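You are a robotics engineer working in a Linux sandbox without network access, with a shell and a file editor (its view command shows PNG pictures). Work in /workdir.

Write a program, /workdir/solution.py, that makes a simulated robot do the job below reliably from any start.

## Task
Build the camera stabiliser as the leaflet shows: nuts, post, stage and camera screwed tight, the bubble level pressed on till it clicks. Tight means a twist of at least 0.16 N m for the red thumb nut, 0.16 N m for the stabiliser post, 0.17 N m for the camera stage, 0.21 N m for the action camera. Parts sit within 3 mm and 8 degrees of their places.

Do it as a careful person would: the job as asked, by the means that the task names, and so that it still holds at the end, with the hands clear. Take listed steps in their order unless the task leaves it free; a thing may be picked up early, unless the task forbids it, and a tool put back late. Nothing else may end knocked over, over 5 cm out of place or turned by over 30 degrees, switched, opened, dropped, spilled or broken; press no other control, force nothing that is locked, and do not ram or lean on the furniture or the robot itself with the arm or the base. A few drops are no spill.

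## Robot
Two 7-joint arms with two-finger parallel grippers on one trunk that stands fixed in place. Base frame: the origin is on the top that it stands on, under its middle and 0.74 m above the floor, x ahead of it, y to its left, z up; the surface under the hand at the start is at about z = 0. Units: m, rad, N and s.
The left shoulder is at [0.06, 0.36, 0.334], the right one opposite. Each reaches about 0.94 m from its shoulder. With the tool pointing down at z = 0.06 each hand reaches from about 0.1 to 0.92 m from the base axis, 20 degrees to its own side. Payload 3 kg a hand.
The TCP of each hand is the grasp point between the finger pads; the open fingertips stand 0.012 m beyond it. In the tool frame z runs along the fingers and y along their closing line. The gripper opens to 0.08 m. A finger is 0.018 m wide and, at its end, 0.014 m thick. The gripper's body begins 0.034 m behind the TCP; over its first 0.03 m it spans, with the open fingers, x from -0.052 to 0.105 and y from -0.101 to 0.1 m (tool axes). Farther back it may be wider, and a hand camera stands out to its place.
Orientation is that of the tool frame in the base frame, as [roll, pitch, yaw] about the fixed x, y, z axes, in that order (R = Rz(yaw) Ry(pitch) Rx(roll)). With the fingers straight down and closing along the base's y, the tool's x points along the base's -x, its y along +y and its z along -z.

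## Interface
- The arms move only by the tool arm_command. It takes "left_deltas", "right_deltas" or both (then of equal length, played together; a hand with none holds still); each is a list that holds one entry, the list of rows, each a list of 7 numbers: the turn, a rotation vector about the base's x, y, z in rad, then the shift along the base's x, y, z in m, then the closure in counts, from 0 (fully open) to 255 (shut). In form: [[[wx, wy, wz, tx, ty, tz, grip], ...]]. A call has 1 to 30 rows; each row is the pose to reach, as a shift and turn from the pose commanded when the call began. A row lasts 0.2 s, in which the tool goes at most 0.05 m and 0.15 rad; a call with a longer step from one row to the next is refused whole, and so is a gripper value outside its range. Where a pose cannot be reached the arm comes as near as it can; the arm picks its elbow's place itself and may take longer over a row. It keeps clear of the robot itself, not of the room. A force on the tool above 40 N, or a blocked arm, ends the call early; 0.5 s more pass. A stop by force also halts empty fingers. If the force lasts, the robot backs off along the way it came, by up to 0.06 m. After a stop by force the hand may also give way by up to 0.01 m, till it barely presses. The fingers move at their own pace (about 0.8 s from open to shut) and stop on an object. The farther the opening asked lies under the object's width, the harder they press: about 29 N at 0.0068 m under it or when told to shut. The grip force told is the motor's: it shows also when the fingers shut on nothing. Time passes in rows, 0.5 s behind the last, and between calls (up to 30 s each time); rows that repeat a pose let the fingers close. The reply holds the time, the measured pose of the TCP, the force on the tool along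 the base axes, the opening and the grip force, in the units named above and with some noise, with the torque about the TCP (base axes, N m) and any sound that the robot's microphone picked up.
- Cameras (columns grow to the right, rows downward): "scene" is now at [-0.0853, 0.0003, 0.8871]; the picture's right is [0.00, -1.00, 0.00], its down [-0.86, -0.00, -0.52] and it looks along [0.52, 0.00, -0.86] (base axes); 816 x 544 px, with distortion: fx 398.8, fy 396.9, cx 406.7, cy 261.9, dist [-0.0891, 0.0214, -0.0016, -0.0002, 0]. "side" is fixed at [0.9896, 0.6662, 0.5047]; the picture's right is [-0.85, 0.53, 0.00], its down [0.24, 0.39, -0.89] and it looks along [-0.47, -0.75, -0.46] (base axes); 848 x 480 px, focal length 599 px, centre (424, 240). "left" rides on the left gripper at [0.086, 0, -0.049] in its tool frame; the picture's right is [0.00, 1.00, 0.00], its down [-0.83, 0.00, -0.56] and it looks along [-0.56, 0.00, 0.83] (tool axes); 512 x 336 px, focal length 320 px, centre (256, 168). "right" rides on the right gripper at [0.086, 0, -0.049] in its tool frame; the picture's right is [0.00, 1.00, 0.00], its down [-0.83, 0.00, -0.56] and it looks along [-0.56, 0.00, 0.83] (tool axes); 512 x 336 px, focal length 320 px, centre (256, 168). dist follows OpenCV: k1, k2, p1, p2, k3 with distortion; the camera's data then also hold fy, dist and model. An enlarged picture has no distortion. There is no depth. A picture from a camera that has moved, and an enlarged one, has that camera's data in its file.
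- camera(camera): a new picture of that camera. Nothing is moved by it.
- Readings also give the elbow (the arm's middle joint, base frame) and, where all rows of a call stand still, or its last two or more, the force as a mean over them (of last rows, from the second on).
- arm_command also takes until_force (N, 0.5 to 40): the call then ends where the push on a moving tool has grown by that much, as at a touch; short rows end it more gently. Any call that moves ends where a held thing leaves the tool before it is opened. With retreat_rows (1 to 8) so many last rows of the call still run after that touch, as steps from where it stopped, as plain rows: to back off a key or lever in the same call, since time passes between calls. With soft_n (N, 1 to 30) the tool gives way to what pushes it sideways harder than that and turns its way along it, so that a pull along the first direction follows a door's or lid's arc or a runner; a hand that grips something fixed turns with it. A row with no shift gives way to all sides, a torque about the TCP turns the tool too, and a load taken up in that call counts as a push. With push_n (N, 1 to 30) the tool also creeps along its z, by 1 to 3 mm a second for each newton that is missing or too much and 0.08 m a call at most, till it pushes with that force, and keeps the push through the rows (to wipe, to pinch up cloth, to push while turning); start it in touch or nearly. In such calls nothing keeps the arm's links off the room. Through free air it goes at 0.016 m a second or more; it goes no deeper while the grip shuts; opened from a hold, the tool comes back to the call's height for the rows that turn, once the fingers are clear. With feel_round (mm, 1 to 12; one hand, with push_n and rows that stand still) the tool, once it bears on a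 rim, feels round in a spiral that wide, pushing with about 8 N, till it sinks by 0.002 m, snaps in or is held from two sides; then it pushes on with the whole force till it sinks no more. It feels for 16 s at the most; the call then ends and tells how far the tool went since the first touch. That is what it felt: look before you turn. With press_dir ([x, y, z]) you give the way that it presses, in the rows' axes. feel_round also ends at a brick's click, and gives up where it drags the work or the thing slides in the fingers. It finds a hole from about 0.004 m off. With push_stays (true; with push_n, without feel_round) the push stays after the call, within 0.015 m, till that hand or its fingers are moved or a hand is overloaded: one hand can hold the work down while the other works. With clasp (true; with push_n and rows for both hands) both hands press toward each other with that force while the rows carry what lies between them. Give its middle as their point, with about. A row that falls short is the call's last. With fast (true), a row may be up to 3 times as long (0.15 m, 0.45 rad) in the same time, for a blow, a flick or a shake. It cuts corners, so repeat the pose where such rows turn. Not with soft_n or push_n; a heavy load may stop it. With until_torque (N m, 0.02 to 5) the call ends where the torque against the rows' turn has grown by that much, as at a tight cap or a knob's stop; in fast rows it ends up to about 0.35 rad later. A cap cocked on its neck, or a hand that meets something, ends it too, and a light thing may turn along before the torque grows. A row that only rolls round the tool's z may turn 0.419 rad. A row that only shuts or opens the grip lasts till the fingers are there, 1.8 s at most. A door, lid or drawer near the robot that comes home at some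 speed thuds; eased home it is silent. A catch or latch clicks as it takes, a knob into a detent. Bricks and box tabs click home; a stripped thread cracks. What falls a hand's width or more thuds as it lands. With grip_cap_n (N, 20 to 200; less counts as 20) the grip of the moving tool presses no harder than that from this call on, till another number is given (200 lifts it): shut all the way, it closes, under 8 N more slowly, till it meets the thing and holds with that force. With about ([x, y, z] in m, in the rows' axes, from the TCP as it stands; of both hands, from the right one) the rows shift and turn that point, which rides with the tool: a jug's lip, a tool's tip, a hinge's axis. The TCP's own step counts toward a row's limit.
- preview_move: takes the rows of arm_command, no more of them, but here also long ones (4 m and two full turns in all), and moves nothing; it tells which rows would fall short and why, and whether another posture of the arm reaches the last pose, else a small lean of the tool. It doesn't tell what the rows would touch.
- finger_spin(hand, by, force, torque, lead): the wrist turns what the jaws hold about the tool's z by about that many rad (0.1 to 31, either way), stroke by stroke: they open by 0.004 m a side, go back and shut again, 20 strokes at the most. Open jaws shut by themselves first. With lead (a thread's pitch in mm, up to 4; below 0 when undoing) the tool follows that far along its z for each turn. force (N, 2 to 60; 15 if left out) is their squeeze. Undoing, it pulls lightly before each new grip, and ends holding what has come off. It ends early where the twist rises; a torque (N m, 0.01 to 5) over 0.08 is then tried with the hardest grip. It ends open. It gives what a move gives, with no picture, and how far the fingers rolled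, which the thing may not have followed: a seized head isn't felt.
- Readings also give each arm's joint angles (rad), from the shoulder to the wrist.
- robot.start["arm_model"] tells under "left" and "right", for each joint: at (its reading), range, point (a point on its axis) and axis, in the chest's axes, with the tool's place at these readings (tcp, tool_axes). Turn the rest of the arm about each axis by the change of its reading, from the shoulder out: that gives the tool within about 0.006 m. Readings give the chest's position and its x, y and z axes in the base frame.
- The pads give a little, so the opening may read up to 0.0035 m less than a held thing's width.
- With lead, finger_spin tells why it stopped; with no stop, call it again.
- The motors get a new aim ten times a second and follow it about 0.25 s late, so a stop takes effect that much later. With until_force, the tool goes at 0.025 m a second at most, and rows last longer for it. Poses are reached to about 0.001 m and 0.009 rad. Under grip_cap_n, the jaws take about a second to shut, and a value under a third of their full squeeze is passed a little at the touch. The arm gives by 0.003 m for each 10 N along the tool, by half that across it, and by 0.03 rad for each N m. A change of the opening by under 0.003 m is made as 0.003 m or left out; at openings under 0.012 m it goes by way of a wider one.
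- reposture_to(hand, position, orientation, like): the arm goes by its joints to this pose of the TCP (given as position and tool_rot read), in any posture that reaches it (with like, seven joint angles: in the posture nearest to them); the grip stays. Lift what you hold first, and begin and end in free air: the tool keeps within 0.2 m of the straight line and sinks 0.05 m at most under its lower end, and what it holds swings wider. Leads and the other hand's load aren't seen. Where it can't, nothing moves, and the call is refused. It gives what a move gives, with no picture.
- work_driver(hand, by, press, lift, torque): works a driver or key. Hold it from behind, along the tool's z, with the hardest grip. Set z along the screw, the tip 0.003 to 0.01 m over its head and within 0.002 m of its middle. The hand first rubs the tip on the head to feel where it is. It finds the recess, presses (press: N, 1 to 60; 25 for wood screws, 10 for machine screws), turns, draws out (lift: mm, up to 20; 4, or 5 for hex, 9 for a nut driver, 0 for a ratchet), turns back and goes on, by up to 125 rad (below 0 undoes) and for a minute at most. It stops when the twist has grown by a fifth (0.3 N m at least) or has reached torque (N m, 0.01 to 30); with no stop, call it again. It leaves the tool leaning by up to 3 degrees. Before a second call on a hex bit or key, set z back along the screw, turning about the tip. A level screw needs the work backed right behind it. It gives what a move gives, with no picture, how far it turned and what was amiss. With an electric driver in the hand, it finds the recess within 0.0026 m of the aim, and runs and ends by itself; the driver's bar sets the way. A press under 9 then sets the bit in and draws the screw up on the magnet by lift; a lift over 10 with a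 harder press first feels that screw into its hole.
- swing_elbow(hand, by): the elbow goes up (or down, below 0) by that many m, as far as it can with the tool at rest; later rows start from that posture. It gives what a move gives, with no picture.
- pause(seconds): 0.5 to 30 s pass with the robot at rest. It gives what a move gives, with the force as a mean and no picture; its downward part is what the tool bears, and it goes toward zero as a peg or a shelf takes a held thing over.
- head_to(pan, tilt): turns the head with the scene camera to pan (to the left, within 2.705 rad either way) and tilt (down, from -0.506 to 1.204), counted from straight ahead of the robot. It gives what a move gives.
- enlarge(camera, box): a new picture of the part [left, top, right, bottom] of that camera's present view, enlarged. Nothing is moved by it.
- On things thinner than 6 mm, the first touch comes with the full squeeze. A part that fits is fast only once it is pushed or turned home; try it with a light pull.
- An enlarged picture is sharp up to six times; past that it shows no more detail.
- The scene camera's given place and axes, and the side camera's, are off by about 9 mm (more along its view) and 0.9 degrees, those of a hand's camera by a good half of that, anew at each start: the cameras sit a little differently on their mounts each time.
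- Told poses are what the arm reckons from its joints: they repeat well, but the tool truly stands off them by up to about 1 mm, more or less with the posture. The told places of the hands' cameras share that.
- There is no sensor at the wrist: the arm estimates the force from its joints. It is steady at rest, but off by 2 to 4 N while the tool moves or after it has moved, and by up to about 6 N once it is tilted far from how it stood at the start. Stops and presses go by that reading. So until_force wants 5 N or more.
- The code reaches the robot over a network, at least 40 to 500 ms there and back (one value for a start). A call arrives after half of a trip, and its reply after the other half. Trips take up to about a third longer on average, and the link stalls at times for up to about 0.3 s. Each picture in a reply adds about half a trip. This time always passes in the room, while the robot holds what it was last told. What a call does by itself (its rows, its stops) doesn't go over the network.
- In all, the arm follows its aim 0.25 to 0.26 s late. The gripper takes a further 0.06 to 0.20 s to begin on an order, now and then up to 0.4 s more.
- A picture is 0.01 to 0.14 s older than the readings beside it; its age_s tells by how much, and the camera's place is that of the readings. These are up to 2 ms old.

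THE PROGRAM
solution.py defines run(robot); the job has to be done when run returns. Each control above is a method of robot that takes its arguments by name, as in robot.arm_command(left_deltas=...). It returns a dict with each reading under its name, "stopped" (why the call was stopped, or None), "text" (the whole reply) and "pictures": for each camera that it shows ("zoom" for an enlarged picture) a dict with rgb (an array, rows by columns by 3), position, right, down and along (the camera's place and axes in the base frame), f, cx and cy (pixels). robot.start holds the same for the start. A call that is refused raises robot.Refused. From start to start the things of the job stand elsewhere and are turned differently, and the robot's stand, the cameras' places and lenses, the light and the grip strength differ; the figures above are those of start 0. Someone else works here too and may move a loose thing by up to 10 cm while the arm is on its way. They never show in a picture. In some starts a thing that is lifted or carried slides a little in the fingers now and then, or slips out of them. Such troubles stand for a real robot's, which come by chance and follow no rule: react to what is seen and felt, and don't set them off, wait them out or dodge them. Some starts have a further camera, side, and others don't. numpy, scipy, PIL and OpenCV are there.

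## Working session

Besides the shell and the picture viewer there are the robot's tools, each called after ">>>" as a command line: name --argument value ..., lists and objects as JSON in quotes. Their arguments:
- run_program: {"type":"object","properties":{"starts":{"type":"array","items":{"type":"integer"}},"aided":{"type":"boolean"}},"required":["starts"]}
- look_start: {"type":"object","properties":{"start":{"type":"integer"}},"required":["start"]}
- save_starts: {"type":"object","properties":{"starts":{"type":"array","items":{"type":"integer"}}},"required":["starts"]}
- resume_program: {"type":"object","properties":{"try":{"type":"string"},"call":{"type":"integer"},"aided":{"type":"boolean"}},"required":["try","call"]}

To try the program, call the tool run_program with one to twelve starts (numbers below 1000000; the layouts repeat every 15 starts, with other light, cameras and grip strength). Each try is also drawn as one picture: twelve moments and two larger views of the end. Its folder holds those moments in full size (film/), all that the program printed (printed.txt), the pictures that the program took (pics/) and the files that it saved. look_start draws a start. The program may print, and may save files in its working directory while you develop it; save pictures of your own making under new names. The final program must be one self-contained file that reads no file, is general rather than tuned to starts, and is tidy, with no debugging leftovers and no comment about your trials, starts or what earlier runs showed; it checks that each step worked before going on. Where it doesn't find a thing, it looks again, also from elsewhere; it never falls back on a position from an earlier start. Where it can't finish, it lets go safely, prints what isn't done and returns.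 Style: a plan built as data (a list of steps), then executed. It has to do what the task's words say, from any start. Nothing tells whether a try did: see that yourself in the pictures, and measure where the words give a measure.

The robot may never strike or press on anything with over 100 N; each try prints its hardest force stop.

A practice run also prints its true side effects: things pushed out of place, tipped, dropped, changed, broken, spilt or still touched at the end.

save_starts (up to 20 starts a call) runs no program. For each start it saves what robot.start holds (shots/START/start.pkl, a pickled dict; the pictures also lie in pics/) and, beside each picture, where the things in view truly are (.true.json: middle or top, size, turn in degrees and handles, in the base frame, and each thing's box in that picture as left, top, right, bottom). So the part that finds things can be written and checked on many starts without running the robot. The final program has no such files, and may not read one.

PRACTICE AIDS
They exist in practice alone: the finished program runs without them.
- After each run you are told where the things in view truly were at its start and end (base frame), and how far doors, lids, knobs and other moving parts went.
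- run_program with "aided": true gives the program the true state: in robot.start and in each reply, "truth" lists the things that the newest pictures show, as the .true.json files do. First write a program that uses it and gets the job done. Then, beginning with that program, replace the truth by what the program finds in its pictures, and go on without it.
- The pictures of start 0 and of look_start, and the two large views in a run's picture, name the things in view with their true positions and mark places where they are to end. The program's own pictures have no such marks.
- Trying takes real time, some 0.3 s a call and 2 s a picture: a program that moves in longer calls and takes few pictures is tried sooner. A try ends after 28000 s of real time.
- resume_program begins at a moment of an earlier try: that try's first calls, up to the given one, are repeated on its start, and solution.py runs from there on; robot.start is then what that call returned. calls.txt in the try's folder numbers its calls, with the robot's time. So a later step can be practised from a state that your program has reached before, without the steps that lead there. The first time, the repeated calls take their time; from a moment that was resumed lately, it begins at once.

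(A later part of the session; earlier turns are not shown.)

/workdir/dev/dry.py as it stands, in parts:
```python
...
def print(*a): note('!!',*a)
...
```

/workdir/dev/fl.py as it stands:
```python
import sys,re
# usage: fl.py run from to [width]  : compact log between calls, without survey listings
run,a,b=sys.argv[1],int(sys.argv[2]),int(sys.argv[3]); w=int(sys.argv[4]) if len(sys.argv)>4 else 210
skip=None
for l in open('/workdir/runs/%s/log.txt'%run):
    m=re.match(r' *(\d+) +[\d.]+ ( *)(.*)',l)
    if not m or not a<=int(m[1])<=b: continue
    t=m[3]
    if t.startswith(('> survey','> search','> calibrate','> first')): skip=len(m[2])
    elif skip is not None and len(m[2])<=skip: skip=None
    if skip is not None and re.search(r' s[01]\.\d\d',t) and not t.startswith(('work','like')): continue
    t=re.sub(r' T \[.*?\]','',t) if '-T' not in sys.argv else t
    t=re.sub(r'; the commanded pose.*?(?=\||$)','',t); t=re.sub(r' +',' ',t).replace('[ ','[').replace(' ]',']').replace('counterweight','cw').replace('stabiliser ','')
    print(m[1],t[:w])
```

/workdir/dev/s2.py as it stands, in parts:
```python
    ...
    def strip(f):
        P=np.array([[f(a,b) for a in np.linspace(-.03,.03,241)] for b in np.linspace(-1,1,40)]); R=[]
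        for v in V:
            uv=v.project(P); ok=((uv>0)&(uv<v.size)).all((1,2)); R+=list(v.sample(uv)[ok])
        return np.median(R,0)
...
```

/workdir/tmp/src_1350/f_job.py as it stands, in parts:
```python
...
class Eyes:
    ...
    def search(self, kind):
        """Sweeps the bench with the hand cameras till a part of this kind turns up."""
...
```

```bash
cd /workdir; python dev/fl.py 024_start54 203 221 260 -T | grep -v " work 0.[01]"
```

```text
203 . r n2 g255 p [375.8 -36.3 83.5] yaw -87.1 tilt 0.3 F [-0.1, 0.4, -1.0] T [-0.01, 0.12, -0.08] gap 26.9 gf 27 el 0.53 q 
204 . r n12 g255 p [497.2 172.8 127.3] yaw -1.4 tilt 0.6 F [0.9, -2.2, -1.3] T [0.14, 0.18, -0.13] gap 26.9 gf 28 el 0.47 q [1.6 1. -1. 1.6 0.9 1.1 0.4] 
205 . r n10 g255 p [497.5 173. 127.3] yaw -135.3 tilt 0.4 F [-0.9, -2.7, 1.7] T [0.4, 0.02, -0.11] gap 26.9 gf 28 el 0.52 q [1.2 0.7 -0.3 1.6 0.3 0.9 -3.2] 
205 > thread_on right 
205 > line_up right 
206 likeness measure_load 0.84 red thumb nut [498. 173.3 112.8] yaw -45.4 tilt 0.3 s0.71 | err [-0. 0.3 1.8] true yaw 108.0 tilt 0
206 work 0.37 [495.8 99.6 12.] yaw 89.1 tilt 0.0
206 work 0.37 [495.8 99.6 12.] yaw 89.1 tilt 0.0
206 work 0.36 [495.8 99.6 12.] yaw 89.2 tilt 0.0
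206 work 0.41 [495.6 98.9 12.] yaw 89.5 tilt 0.0
206 work 0.38 [495.8 99.7 12.] yaw 89.0 tilt 0.0
207 . r n1 g255 p [496.3 171.6 125.9] yaw -135.4 tilt 0.4 F [0.2, -2.5, 2.3] T [0.38, 0.13, -0.07] gap 26.9 gf 28 el 0.53 q 
208 likeness measure_load 0.85 red thumb nut [496.7 172.6 111.8] yaw -45.5 tilt 0.5 s0.71 | err [0.7 0.5 2.8] true yaw 108.0 tilt 0
208 work 0.36 [495.8 99.8 12.] yaw 89.2 tilt 0.0
208 work 0.36 [495.8 99.8 12.] yaw 89.2 tilt 0.0
208 work 0.35 [495.8 99.7 12.] yaw 89.3 tilt 0.0
208 work 0.30 [494.4 98.3 12.] yaw 90.5 tilt 0.0
208 work 0.36 [495.8 99.8 12.] yaw 89.2 tilt 0.0
208 tip [496.5 171.7 65.8] home [495.6 171.1 67.4] yaw 44.6 tilt 179.8 load [1.1 0.1 14.4] yaw 90.1 tilt 179.8 foot [495.8 99.8 12.] yaw 89.2 tilt 0.0
208 cpu line_up 12
209 . r n5 g255 p [496.1 171.3 83.8] yaw -135.4 tilt 0.4 F [0.3, -2.6, 3.9] T [0.29, 0.23, -0.05] gap 26.9 gf 28 el 0.51 q 
210 . r n4 g255 p [495.2 170.7 83.5] yaw -135.4 tilt 0.1 F [0.7, -0.1, 1.0] T [0.16, 0.26, -0.12] gap 26.9 gf 28 el 0.51 q 
211 . r n4 g255 p [495.3 171.2 83.7] yaw -135.4 tilt 0.1 F [-0.3, -2.8, 1.6] T [0.41, 0.07, -0.14] gap 26.9 gf 28 el 0.51 q 
212 . r n4 g255 _force=8 p [495.5 171.7 82.] yaw -135.4 tilt 0.2 F [-0.3, -2.1, -0.1] T [0.3, 0.03, -0.17] gap 26.2 gf 25 el 0.50 q stopped in row 2: F was asked
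212 > thread_bites right
213 . r n7 g255 push_n=8 p [495.4 172.3 76.9] yaw 172.9 tilt 0.3 F [-0.9, -5.0, 9.2] T [0.11, 0.34, -0.09] gap 26.2 gf 26 el 0.50 q 
214 . r n4 g255 p [494.9 172. 77.8] yaw 173.2 tilt 0.4 F [2.7, -2.5, -3.6] T [0.29, 0.31, -0.09] gap 26.2 gf 26 el 0.50 q 
215 . r n3 g255 p [494.9 172.6 77.] yaw 173.1 tilt 0.4 F [0.2, -5.7, 4.9] T [0.14, 0.42, -0.16] gap 26.2 gf 26 el 0.50 q 
215 bites False
216 . r n5 g255 p [495.2 172.4 122.7] yaw 173.1 tilt 0.6 F [0.8, -2.3, -6.8] T [0.4, 0.2, -0.19] gap 27.3 gf 28 el 0.52 q 
216 > line_up right 
217 likeness measure_load 0.69 red thumb nut [497.7 173.9 105.8] yaw -97.2 tilt 11.9 s0.71 | err [1.6 -0.6 2.6] true yaw 64.0 tilt 15
217 FAILED the work is not where it was
217 FAILED the work is not where it was
217 cpu thread_on 17
217 > free_hands
218 . r n1 g255 p [495. 172.4 122.7] yaw 173.1 tilt 0.5 F [1.0, -1.6, -5.6] T [0.29, 0.21, -0.17] gap 27.3 gf 28 el 0.52 q 
218 > lay_down right
219 . r n10 g255 p [483.4 -96.6 74.5] yaw 173.1 tilt 3.9 F [-3.8, -0.2, 18.8] T [0.34, 0.22, -0.08] gap 26.5 gf 27 el 0.59 q [1.2 0.4 -0.6 2.4 0.4 0.5 -2.7] 
219 FAILED the arm was held up on its way
220 . r n7 g255 _force=8 p [482.5 -98.2 74.5] yaw 173.0 tilt 4.3 F [-0.9, 0.5, -4.8] T [0.15, 0.1, -0.06] gap 26.5 gf 26 el 0.59 q stopped in row 1: F was asked
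221 . r n1 g132 p [482.6 -98.1 74.5] yaw 173.0 tilt 4.3 F [0.8, 0.6, 0.3] T [0.16, 0.14, -0.06] gap 38.4 gf 0 el 0.59 q 
```

```bash
cd /workdir; cat > tmp/th2.py <<'E'
import re,glob,sys,numpy as np
LEN={'nut':53,'post':12,'stage':167.5,'camera':189.5}
rows=[]
for f in sorted(glob.glob(sys.argv[1])):
    cur=None; err=None
    for l in open(f):
        if 'STEP' in l: step=l.split('STEP')[1].split('wall')[0].split()[-1]
        if step not in LEN: continue
        t=re.sub(r' +',' ',l).replace('[ ','[').replace(' ]',']').strip()
        m=re.search(r'measure_load .*err \[(.*?)\]',t)
        if m: err=m[1]
        m=re.search(r' tip \[(.*?)\] home \[(.*?)\]',t)
        if m:
            tip=np.array(m[1].split(),float); home=np.array(m[2].split(),float); top=home[2]+tip[2]-LEN[step]
            cur=[step,f[9:-8],t.split()[0],'err[%s]'%err]; rows.append(cur); continue
        if cur is None: continue
        m=re.search(r'\. \w .* p \[(.*?)\] .* F \[(.*?)\]',t)
        if m and ('_force=' in t or 'push_n' in t or inb):
            p=np.array(m[1].split(),float); cur.append('%s%.1f(%s)'%('feel' if '_round' in t else 'push' if 'push_n' in t else 'touch' if '_force' in t else '',top-p[2],m[2].split()[-1]))
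        inb=('> thread_bites' in t) or ('bites' not in t and locals().get('inb',False))
        if ' bites ' in t: cur.append(t.split()[-1].upper())
        if re.search('FAILED|> turn_t|> line_up',l): cur.append(t.split(' ',2)[2][:22]); cur=None
for k in LEN:
    n={}
    for r in rows:
        if r[0]==k:
            n[r[1]]=n.get(r[1],0)+1
            if n[r[1]]<=int(sys.argv[2]): print(*r)
E
sed -i 's/^rows=\[\]/rows=[]; inb=False/' tmp/th2.py; python tmp/th2.py 'runs/024_*/log.txt' 3 | cut -c1-200
```

```text
nut start45 206 err[0.6 0.7 0.8] touch3.6(1.1) > turn_tight right
nut start45 326 err[0.8 -0.1 1.7] touch4.1(1.4) > turn_tight right
nut start46 291 err[1.3 1.5 2.3] touch-2.3(1.7) push3.2(7.1) 1.9(-4.7) 3.0(3.5) FALSE > line_up right
nut start46 325 err[0.4 0.6 1.9] touch3.3(2.5) push3.6(8.0) 1.8(-5.8) 3.4(3.4) FALSE > line_up right
nut start46 359 err[0.6 0.8 2.2] touch-8.4(2.2) push-8.1(6.5) -11.7(-0.1) -8.2(3.9) FALSE > line_up right
nut start47 231 err[-0.1 1.2 2.] touch-2.9(0.9) push-2.7(8.8) -4.4(0.9) -2.7(8.3) FALSE > line_up right
nut start47 238 err[1.7 -0.4 2.2] touch-2.3(3.1) push-2.5(8.7) -4.4(-0.4) -2.5(7.4) FALSE feel2.7(1.6) touch2.7(1.6) push3.0(7.4) 2.2(-5.2) 3.0(1.7) FALSE > line_up right
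nut start47 275 err[0.4 -0.2 1.4] touch-8.9(1.9) push-8.9(8.1) -11.5(0.1) -8.8(2.8) FALSE > line_up right
nut start48 212 err[0.1 1.6 0.6] touch4.3(0.9) > turn_tight right
nut start48 328 err[1. 1.1 0.7] touch4.6(1.4) > turn_tight right
nut start49 219 err[-0.4 1.7 1.9] touch3.7(1.7) > turn_tight right
nut start50 177 err[0.9 0.9 0.3] touch4.4(2.1) > turn_tight right
nut start50 257 err[1.2 0.5 0.3] touch4.5(2.4) > turn_tight right
nut start51 190 err[0.2 1.4 1.2] touch3.5(2.4) > turn_tight right
nut start51 269 err[0.2 0.5 0.9] touch3.5(2.0) > turn_tight right
nut start52 197 err[0.9 0.1 1.1] touch4.0(0.2) > turn_tight right
nut start52 302 err[0.7 -0.1 0.5] touch3.8(1.3) > turn_tight right
nut start53 234 err[0.1 0.8 0.5] touch4.9(0.2) > turn_tight right
nut start53 329 err[-0.3 0.6 0.5] touch4.3(0.0) > turn_tight right
nut start54 208 err[0.7 0.5 2.8] touch-1.8(-0.1) push3.3(9.2) 2.4(-3.6) 3.2(4.9) FALSE > line_up right
nut start54 262 err[0.4 1.4 2.3] touch-9.3(1.8) push-9.3(5.3) -12.5(-1.9) -9.1(3.2) FALSE > line_up right
nut start54 273 err[0.7 -0.1 2.3] touch-10.3(0.9) push-9.2(7.6) -12.9(0.3) -9.3(4.0) FALSE feel-8.2(9.3) touch-8.2(3.2) push-8.1(6.7) -11.2(0.5) -8.2(7.5) FALSE > line_up right
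nut start55 173 err[1. 0.9 0.9] touch4.3(1.2) > turn_tight right
nut start55 252 err[0.7 0.9 0.6] touch4.1(0.6) > turn_tight right
nut start56 203 err[1.7 1.3 1.3] touch2.9(1.9) push3.1(8.6) 3.1(-5.9) 3.3(3.4) FALSE > line_up right
nut start56 234 err[1.3 1.4 1.] touch-9.0(4.3) push-8.9(6.7) -12.0(0.1) -9.0(4.8) FALSE > line_up right
nut start56 242 err[1.7 -0.7 1.5] touch-10.5(4.5) push-10.3(6.7) -13.8(0.3) -10.4(3.5) FALSE feel-9.9(8.9) touch-10.2(2.7) push-10.0(8.9) -13.2(0.7) -10.1(5.9) FALSE > line_up right
post start45 435 err[-0. 0.9 0.7] touch17.6(0.8) > turn_tight right
post start48 430 err[-1. -0.4 1.2] touch17.7(2.6) > turn_tight left
post start50 366 err[0.3 -0.9 0.2] touch10.8(1.5) push17.7(4.5) 17.1(-8.9) 17.6(1.1) TRUE > turn_tight left
post start51 389 err[-0.1 -0.3 0.2] touch18.1(0.3) > turn_tight left
post start52 381 err[-0.8 -1.2 0.5] touch17.4(1.4) > turn_tight left
post start53 430 err[-1.4 -1.9 1.2] touch16.9(0.2) > turn_tight left
post start55 373 err[0.1 -1.3 1.2] touch10.4(-2.3) push16.9(5.6) 16.8(-8.8) 16.8(1.8) TRUE > turn_tight left
stage start45 688 err[-1. -0.9 2.2] touch16.1(1.5) > turn_tight left
stage start48 622 err[-0.9 -0.7 2.] touch16.2(1.2) > turn_tight left
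stage start50 579 err[-0.5 -0.5 0.9] touch16.2(2.9) > turn_tight left
stage start51 569 err[0.3 -0.6 0.8] touch16.6(2.1) > turn_tight left
stage start52 571 err[0.2 0.2 0.7] touch16.8(0.6) > turn_tight left
stage start53 583 err[-0.2 -1.4 1.4] touch16.6(1.0) > turn_tight left
stage start55 556 err[0.1 -0.6 2.4] touch9.6(-0.4) push15.3(7.5) 15.3(-6.0) 15.3(2.1) FALSE > line_up left
camera start45 763 err[-1.4 0.1 1.] touch12.7(1.8) push12.9(5.0) 13.0(-8.5) 13.2(2.0) TRUE > turn_tight left
camera start48 693 err[0.9 0.3 0.7] touch12.8(2.2) push13.1(6.7) 12.9(-7.4) 13.1(3.8) TRUE > turn_tight left
camera start50 663 err[-1.2 -0.3 1.] touch13.2(1.5) push13.2(6.7) 13.1(-7.5) 13.2(1.9) TRUE > turn_tight left
camera start51 672 err[0.2 -0.1 0.6] touch12.5(-2.0) push12.8(6.2) 12.6(-13.3) 12.6(1.9) TRUE > turn_tight right
camera start52 638 err[-0.3 0.3 1.] touch12.9(2.1) push13.0(7.0) 12.9(-9.5) 13.0(6.9) TRUE > turn_tight left
camera start53 684 err[-1.2 -0.4 0.4] touch13.0(1.4) push13.3(6.8) 13.2(-7.8) 13.1(3.4) TRUE > turn_tight left
```

```bash
cd /workdir; grep -E "STEP|FAILED" runs/024_start49/log.txt | cut -c1-150 | uniq | tail -32; python dev/fl.py 024_start49 219 275 230 -T | grep -v " work 0"
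```

```text
   69  134.5  === STEP 3 put on a large counterweight wall 256
   91  168.0  === STEP 4 put on a large counterweight wall 311
  113  197.5  === STEP 5 put on a large counterweight wall 362
  140  253.3  === STEP 6 put on a small counterweight wall 447
  165  290.1  === STEP 7 put on a small counterweight wall 527
  185  331.5  === STEP 8 screw on a thumb nut wall 595
  203  357.4  === STEP 8 screw on a thumb nut wall 634
  298  526.7  === STEP 9 screw on a thumb nut wall 1306
  312  551.8     FAILED the red thumb nut slipped out of the fingers
  312  551.8    FAILED the red thumb nut slipped out of the fingers
  312  551.8   FAILED the red thumb nut slipped out of the fingers
  318  561.1  === STEP 9 screw on a thumb nut wall 1363
  363  678.3     FAILED the red thumb nut slipped out of the fingers
  363  678.3    FAILED the red thumb nut slipped out of the fingers
  363  678.3   FAILED the red thumb nut slipped out of the fingers
  369  685.4  === STEP 9 screw on a thumb nut wall 1610
  432  858.9     FAILED the red thumb nut slipped out of the fingers
  432  858.9    FAILED the red thumb nut slipped out of the fingers
  432  858.9   FAILED the red thumb nut slipped out of the fingers
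  438  868.7  === STEP 9 screw on a thumb nut wall 1933
  503 1037.0   FAILED found no way to take the red thumb nut
  509 1043.5  === STEP 9 screw on a thumb nut wall 2241
  570 1193.6    FAILED the red thumb nut slipped out of the fingers
  570 1193.6   FAILED the red thumb nut slipped out of the fingers
  576 1200.4  === STEP 9 screw on a thumb nut wall 2538
  643 1380.0   FAILED found no way to take the red thumb nut
  649 1386.9  === STEP 9 screw on a thumb nut wall 2843
  660 1406.7    FAILED the red thumb nut slipped out of the fingers
  660 1406.7   FAILED the red thumb nut slipped out of the fingers
  666 1413.5  === STEP 9 screw on a thumb nut wall 2877
  695 1479.7    FAILED the red thumb nut does not lie in the fingers as it should
  695 1479.7   FAILED the red thumb nut does not lie in the fingers as it should
219 likeness measure_load 0.80 red thumb nut [494.6 72.7 110.9] yaw 158.4 tilt 0.1 s0.73 | err [-0.4 1.7 1.9] true yaw 146.0 tilt 1
219 tip [494.6 72.1 65.8] home [493.8 70.5 67.3] yaw 68.3 tilt 179.4 load [1.9 0.2 14.3] yaw -90.0 tilt 179.4 foot [494.9 0.6 12.] yaw 90.0 tilt 0.0
220 . r n5 g255 p [494.4 70.8 82.2] yaw -111.6 tilt 0.6 F [-0.1, 0.0, 2.0] T [0.22, -0.05, 0.03] gap 26.5 gf 32 el 0.51 q 
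221 . r n4 g255 p [493.6 70.5 82.5] yaw -111.6 tilt 0.6 F [0.5, 0.5, 2.1] T [0.01, 0.01, 0.08] gap 26.5 gf 32 el 0.51 q 
222 . r n4 g255 _force=8 p [493.9 71.3 76.4] yaw -111.6 tilt 0.5 F [-1.3, -0.2, 1.7] T [0.16, -0.3, 0.11] gap 26.0 gf 32 el 0.51 q stopped in row 4: F was asked
222 > turn_tight right 
223 . r n30 g255 torque=0.3 p [495.8 72.7 75.5] yaw 12.1 tilt 0.5 F [-1.4, 0.3, 3.3] T [-0.07, -0.01, 0.14] gap 26.0 gf 32 el 0.55 q [0.7 0.6 0.1 2. -0.1 0.6 0.6] 
224 . r n5 g255 torque=0.3 p [495.8 72. 75.3] yaw -27.4 tilt 0.7 F [-2.8, -0.1, 2.5] T [0.02, -0.12, 0.03] gap 26.0 gf 32 el 0.55 q 
225 . r n2 g255 p [495.9 72. 75.3] yaw -30.3 tilt 0.6 F [-3.8, 0.8, 3.4] T [0.05, 0.07, 0.12] gap 26.0 gf 32 el 0.55 q 
226 . r n1 g133 p [496.9 71.7 75.3] yaw -30.3 tilt 0.6 F [-0.9, 1.0, 4.0] T [-0.16, -0.06, 0.01] gap 38.2 gf 0 el 0.55 q 
226 twist 0.11
227 . r n1 g133 p [494.7 72.6 75.4] yaw -30.3 tilt 0.4 F [-0.1, 0.8, 0.8] T [0.16, -0.1, 0.04] gap 38.2 gf 0 el 0.55 q 
228 . r n1 g255 p [494.7 72.7 75.5] yaw -30.3 tilt 0.1 F [-1.0, 2.0, 0.7] T [0.03, -0.04, 0.04] gap 26.0 gf 32 el 0.55 q 
229 . r n2 g255 p [494.7 72.7 75.4] yaw -33.2 tilt 0.1 F [-0.7, 0.3, 1.9] T [0.12, -0.08, 0.1] gap 26.0 gf 32 el 0.55 q 
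230 . r n1 g133 p [494.8 72.7 75.4] yaw -33.2 tilt 0.1 F [-0.1, -0.4, 1.8] T [0.11, -0.1, 0.09] gap 38.2 gf 0 el 0.55 q 
230 twist 0.01
231 . r n1 g133 p [494.7 72.7 75.4] yaw -33.2 tilt 0.1 F [0.0, -0.5, 1.9] T [0.13, -0.1, 0.09] gap 38.2 gf 0 el 0.55 q 
232 . r n12 g133 p [494.5 72.7 75.6] yaw -116.5 tilt 0.2 F [-0.9, 0.6, 0.6] T [0.09, -0.18, 0.03] gap 38.2 gf 0 el 0.51 q [0. 0.8 0.8 1.9 -0.8 0.8 -3.] 
233 . r n1 g255 p [494.8 72.4 75.5] yaw -116.8 tilt 0.2 F [0.5, 0.1, 0.4] T [0.0, -0.13, 0.21] gap 26.8 gf 32 el 0.51 q 
234 . r n12 g255 torque=0.3 p [495. 72.4 74.6] yaw -27.8 tilt 0.3 F [2.4, 0.8, 1.6] T [0.16, -0.09, 0.05] gap 26.8 gf 32 el 0.55 q [0.8 0.6 -0. 2. 0. 0.6 1.3] 
235 . r n2 g255 p [495. 72.4 74.6] yaw -30.5 tilt 0.3 F [0.1, 0.8, 2.4] T [0.08, 0.0, 0.11] gap 26.8 gf 32 el 0.55 q 
236 . r n1 g133 p [494.9 72.4 74.5] yaw -30.4 tilt 0.3 F [-0.5, 1.3, 2.3] T [0.08, -0.01, 0.12] gap 38.0 gf 0 el 0.55 q 
236 twist 0.01
237 . r n1 g133 p [495. 72.4 74.5] yaw -30.5 tilt 0.3 F [-0.5, 1.4, 2.2] T [0.08, -0.01, 0.11] gap 38.0 gf 0 el 0.55 q 
238 . r n12 g133 p [495.1 72.6 74.7] yaw -115.7 tilt 0.4 F [0.4, 2.1, 1.7] T [-0.17, -0.03, 0.2] gap 38.0 gf 0 el 0.51 q [0. 0.8 0.8 1.9 -0.8 0.8 -3.] 
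239 . r n1 g255 p [494.5 72.8 74.8] yaw -115.8 tilt 0.2 F [0.8, 0.0, 1.3] T [0.13, -0.12, 0.19] gap 27.0 gf 32 el 0.51 q 
240 . r n12 g255 torque=0.3 p [494.8 72.5 73.8] yaw -27.9 tilt 0.1 F [-1.3, 1.4, 1.3] T [-0.02, -0.06, 0.21] gap 26.8 gf 32 el 0.55 q [0.8 0.6 -0. 2. 0. 0.6 1.3] 
241 . r n2 g255 p [494.8 72.5 73.8] yaw -30.4 tilt 0.1 F [-1.1, -0.6, 2.3] T [0.15, -0.11, 0.17] gap 26.8 gf 32 el 0.55 q 
242 . r n1 g133 p [494.8 72.5 73.7] yaw -30.3 tilt 0.1 F [-1.3, -0.3, 2.2] T [0.16, -0.11, 0.16] gap 38.0 gf 0 el 0.55 q 
242 twist 0.01
243 . r n1 g133 p [494.8 72.5 73.7] yaw -30.3 tilt 0.1 F [-1.2, -0.4, 2.1] T [0.16, -0.11, 0.16] gap 38.0 gf 0 el 0.55 q 
244 . r n12 g133 p [494.5 72.3 73.6] yaw -116.0 tilt 0.2 F [-0.6, 0.9, 1.6] T [-0.05, -0.09, 0.09] gap 38.0 gf 0 el 0.51 q [0. 0.8 0.8 1.9 -0.8 0.8 -3.] 
245 . r n1 g255 p [494.5 72.3 73.6] yaw -116.1 tilt 0.2 F [-0.8, 1.1, 1.8] T [-0.06, -0.08, 0.1] gap 26.0 gf 31 el 0.51 q 
246 . r n12 g255 torque=0.3 p [495. 72.3 72.7] yaw -27.6 tilt 0.1 F [0.2, 2.4, 1.8] T [-0.17, -0.01, 0.15] gap 26.0 gf 32 el 0.55 q [0.8 0.6 -0. 2. 0. 0.6 1.2] 
247 . r n2 g255 p [495. 72.3 72.7] yaw -29.9 tilt 0.1 F [-1.3, 0.2, 3.3] T [-0.02, -0.07, 0.19] gap 26.0 gf 32 el 0.55 q 
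248 . r n1 g133 p [495. 72.3 72.7] yaw -29.9 tilt 0.1 F [-1.5, 0.5, 3.2] T [-0.02, -0.08, 0.18] gap 38.2 gf 0 el 0.55 q 
248 twist 0.01
249 . r n1 g133 p [495. 72.3 72.7] yaw -29.9 tilt 0.1 F [-1.5, 0.5, 3.2] T [-0.02, -0.08, 0.18] gap 38.2 gf 0 el 0.55 q 
250 . r n12 g133 p [494.5 72.3 72.7] yaw -115.6 tilt 0.2 F [0.7, -1.0, 1.4] T [0.36, 0.0, 0.24] gap 38.2 gf 0 el 0.51 q [0. 0.8 0.8 1.9 -0.8 0.8 -3.] 
251 . r n1 g255 p [494.5 72.3 72.7] yaw -115.8 tilt 0.2 F [0.5, -0.2, 1.5] T [0.27, -0.07, 0.3] gap 27.0 gf 32 el 0.51 q 
252 . r n12 g255 torque=0.3 p [495.1 72.3 71.6] yaw -27.6 tilt 0.2 F [2.3, 1.6, 2.8] T [0.08, -0.04, 0.32] gap 27.0 gf 32 el 0.55 q [0.8 0.6 -0. 2. 0. 0.6 1.3] 
253 . r n2 g255 p [495.1 72.3 71.6] yaw -30.2 tilt 0.2 F [0.8, -0.6, 3.4] T [0.11, -0.02, 0.23] gap 27.0 gf 32 el 0.55 q 
254 . r n1 g133 p [495.1 72.3 71.5] yaw -30.2 tilt 0.2 F [0.3, -0.1, 3.3] T [0.09, -0.02, 0.2] gap 38.2 gf 0 el 0.55 q 
254 twist 0.03
255 . r n1 g133 p [495.1 72.3 71.5] yaw -30.2 tilt 0.2 F [0.3, -0.1, 3.2] T [0.09, -0.03, 0.2] gap 38.2 gf 0 el 0.55 q 
256 . r n12 g133 p [494.5 73. 71.7] yaw -115.5 tilt 0.2 F [-1.1, 1.7, 1.7] T [-0.11, -0.16, 0.0] gap 38.2 gf 0 el 0.51 q [0. 0.8 0.8 1.9 -0.8 0.8 -3.] 
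257 . r n1 g255 p [494.5 72.9 71.6] yaw -115.8 tilt 0.2 F [0.1, 1.4, 2.7] T [-0.18, -0.09, -0.03] gap 26.8 gf 32 el 0.51 q 
258 . r n30 g255 torque=0.3 p [494.5 72.7 71.3] yaw 174.3 tilt 0.1 F [-0.5, 1.0, 1.9] T [0.08, -0.21, 0.07] gap 26.5 gf 32 el 0.53 q [0.2 0.7 0.6 1.9 -0.6 0.7 -1.9] stopped in row 11: T; 
259 . r n2 g255 p [494.5 72.7 71.3] yaw 171.6 tilt 0.1 F [0.7, 0.2, 4.0] T [0.13, 0.02, 0.05] gap 26.5 gf 32 el 0.53 q 
260 . r n1 g133 p [494.5 72.7 71.2] yaw 171.6 tilt 0.1 F [0.6, 0.3, 3.8] T [0.13, 0.01, 0.03] gap 37.4 gf 0 el 0.53 q 
260 twist 0.02
261 . r n1 g133 p [494.5 72.7 71.2] yaw 171.6 tilt 0.1 F [0.7, 0.3, 4.0] T [0.12, 0.02, 0.03] gap 37.4 gf 0 el 0.53 q 
262 . r n1 g255 p [494.5 72.7 71.2] yaw 171.6 tilt 0.1 F [0.7, 0.3, 3.9] T [0.12, 0.02, 0.03] gap 26.5 gf 32 el 0.53 q 
263 . r n30 g255 torque=0.3 p [494.6 72.5 70.4] yaw -33.9 tilt 0.2 F [-1.6, 1.1, 0.6] T [-0.01, -0.16, 0.2] gap 26.0 gf 32 el 0.55 q [0.8 0.6 -0. 2. 0. 0.6 1.3] 
264 . r n2 g255 p [494.6 72.5 70.4] yaw -36.8 tilt 0.2 F [-1.8, 0.5, 2.2] T [0.12, -0.28, -0.07] gap 26.0 gf 32 el 0.55 q 
265 . r n1 g133 p [494.6 72.4 70.3] yaw -36.8 tilt 0.2 F [-1.2, 0.1, 1.9] T [0.13, -0.27, -0.06] gap 38.2 gf 0 el 0.55 q 
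265 twist 0.01
266 . r n1 g133 p [494.6 72.5 70.3] yaw -36.8 tilt 0.2 F [-1.2, 0.2, 2.0] T [0.13, -0.27, -0.06] gap 38.2 gf 0 el 0.55 q 
267 . r n12 g133 p [494.3 72.4 70.5] yaw -116.9 tilt 0.1 F [0.9, 1.9, 2.7] T [-0.05, 0.04, 0.13] gap 38.2 gf 0 el 0.51 q [0. 0.8 0.8 1.9 -0.8 0.8 -2.9] 
268 . r n1 g255 p [494.3 72.4 70.5] yaw -117.0 tilt 0.1 F [1.0, 1.6, 3.0] T [-0.02, 0.04, 0.15] gap 26.5 gf 32 el 0.51 q 
269 . r n30 g255 torque=0.3 p [495.4 72.7 69.6] yaw 40.1 tilt 0.3 F [-0.2, 0.2, 1.1] T [0.01, -0.04, 0.17] gap 26.5 gf 32 el 0.55 q [0.6 0.6 0.2 2. -0.2 0.6 0.2] 
270 . r n10 g255 torque=0.3 p [495.5 72.2 69.4] yaw -27.7 tilt 0.1 F [-2.6, -1.5, 4.3] T [0.09, -0.21, -0.01] gap 26.5 gf 32 el 0.55 q [0.8 0.6 -0. 2. 0. 0.6 1.2] 
271 . r n2 g255 p [495.5 72.3 69.4] yaw -30.4 tilt 0.1 F [-0.9, -2.8, 3.4] T [0.04, -0.13, -0.02] gap 26.5 gf 32 el 0.55 q 
272 . r n1 g133 p [495.4 72.7 69.4] yaw -30.4 tilt 0.1 F [-0.5, 0.6, 2.4] T [0.03, -0.13, -0.02] gap 38.5 gf 0 el 0.55 q 
272 twist 0.00
273 . r n1 g133 p [495.4 72.5 69.4] yaw -30.4 tilt 0.1 F [-0.5, 0.7, 2.4] T [0.02, -0.13, -0.03] gap 38.5 gf 0 el 0.55 q 
274 . r n12 g133 p [495.1 73.2 69.8] yaw -115.5 tilt 0.3 F [-0.8, 0.1, 0.3] T [0.23, -0.15, 0.28] gap 38.5 gf 0 el 0.51 q [0. 0.8 0.8 1.9 -0.9 0.8 -3.] 
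275 . r n1 g255 p [495.2 73.1 69.6] yaw -116.2 tilt 0.3 F [-1.8, 0.9, 2.5] T [0.03, -0.18, 0.22] gap 27.0 gf 32 el 0.51 q 
```

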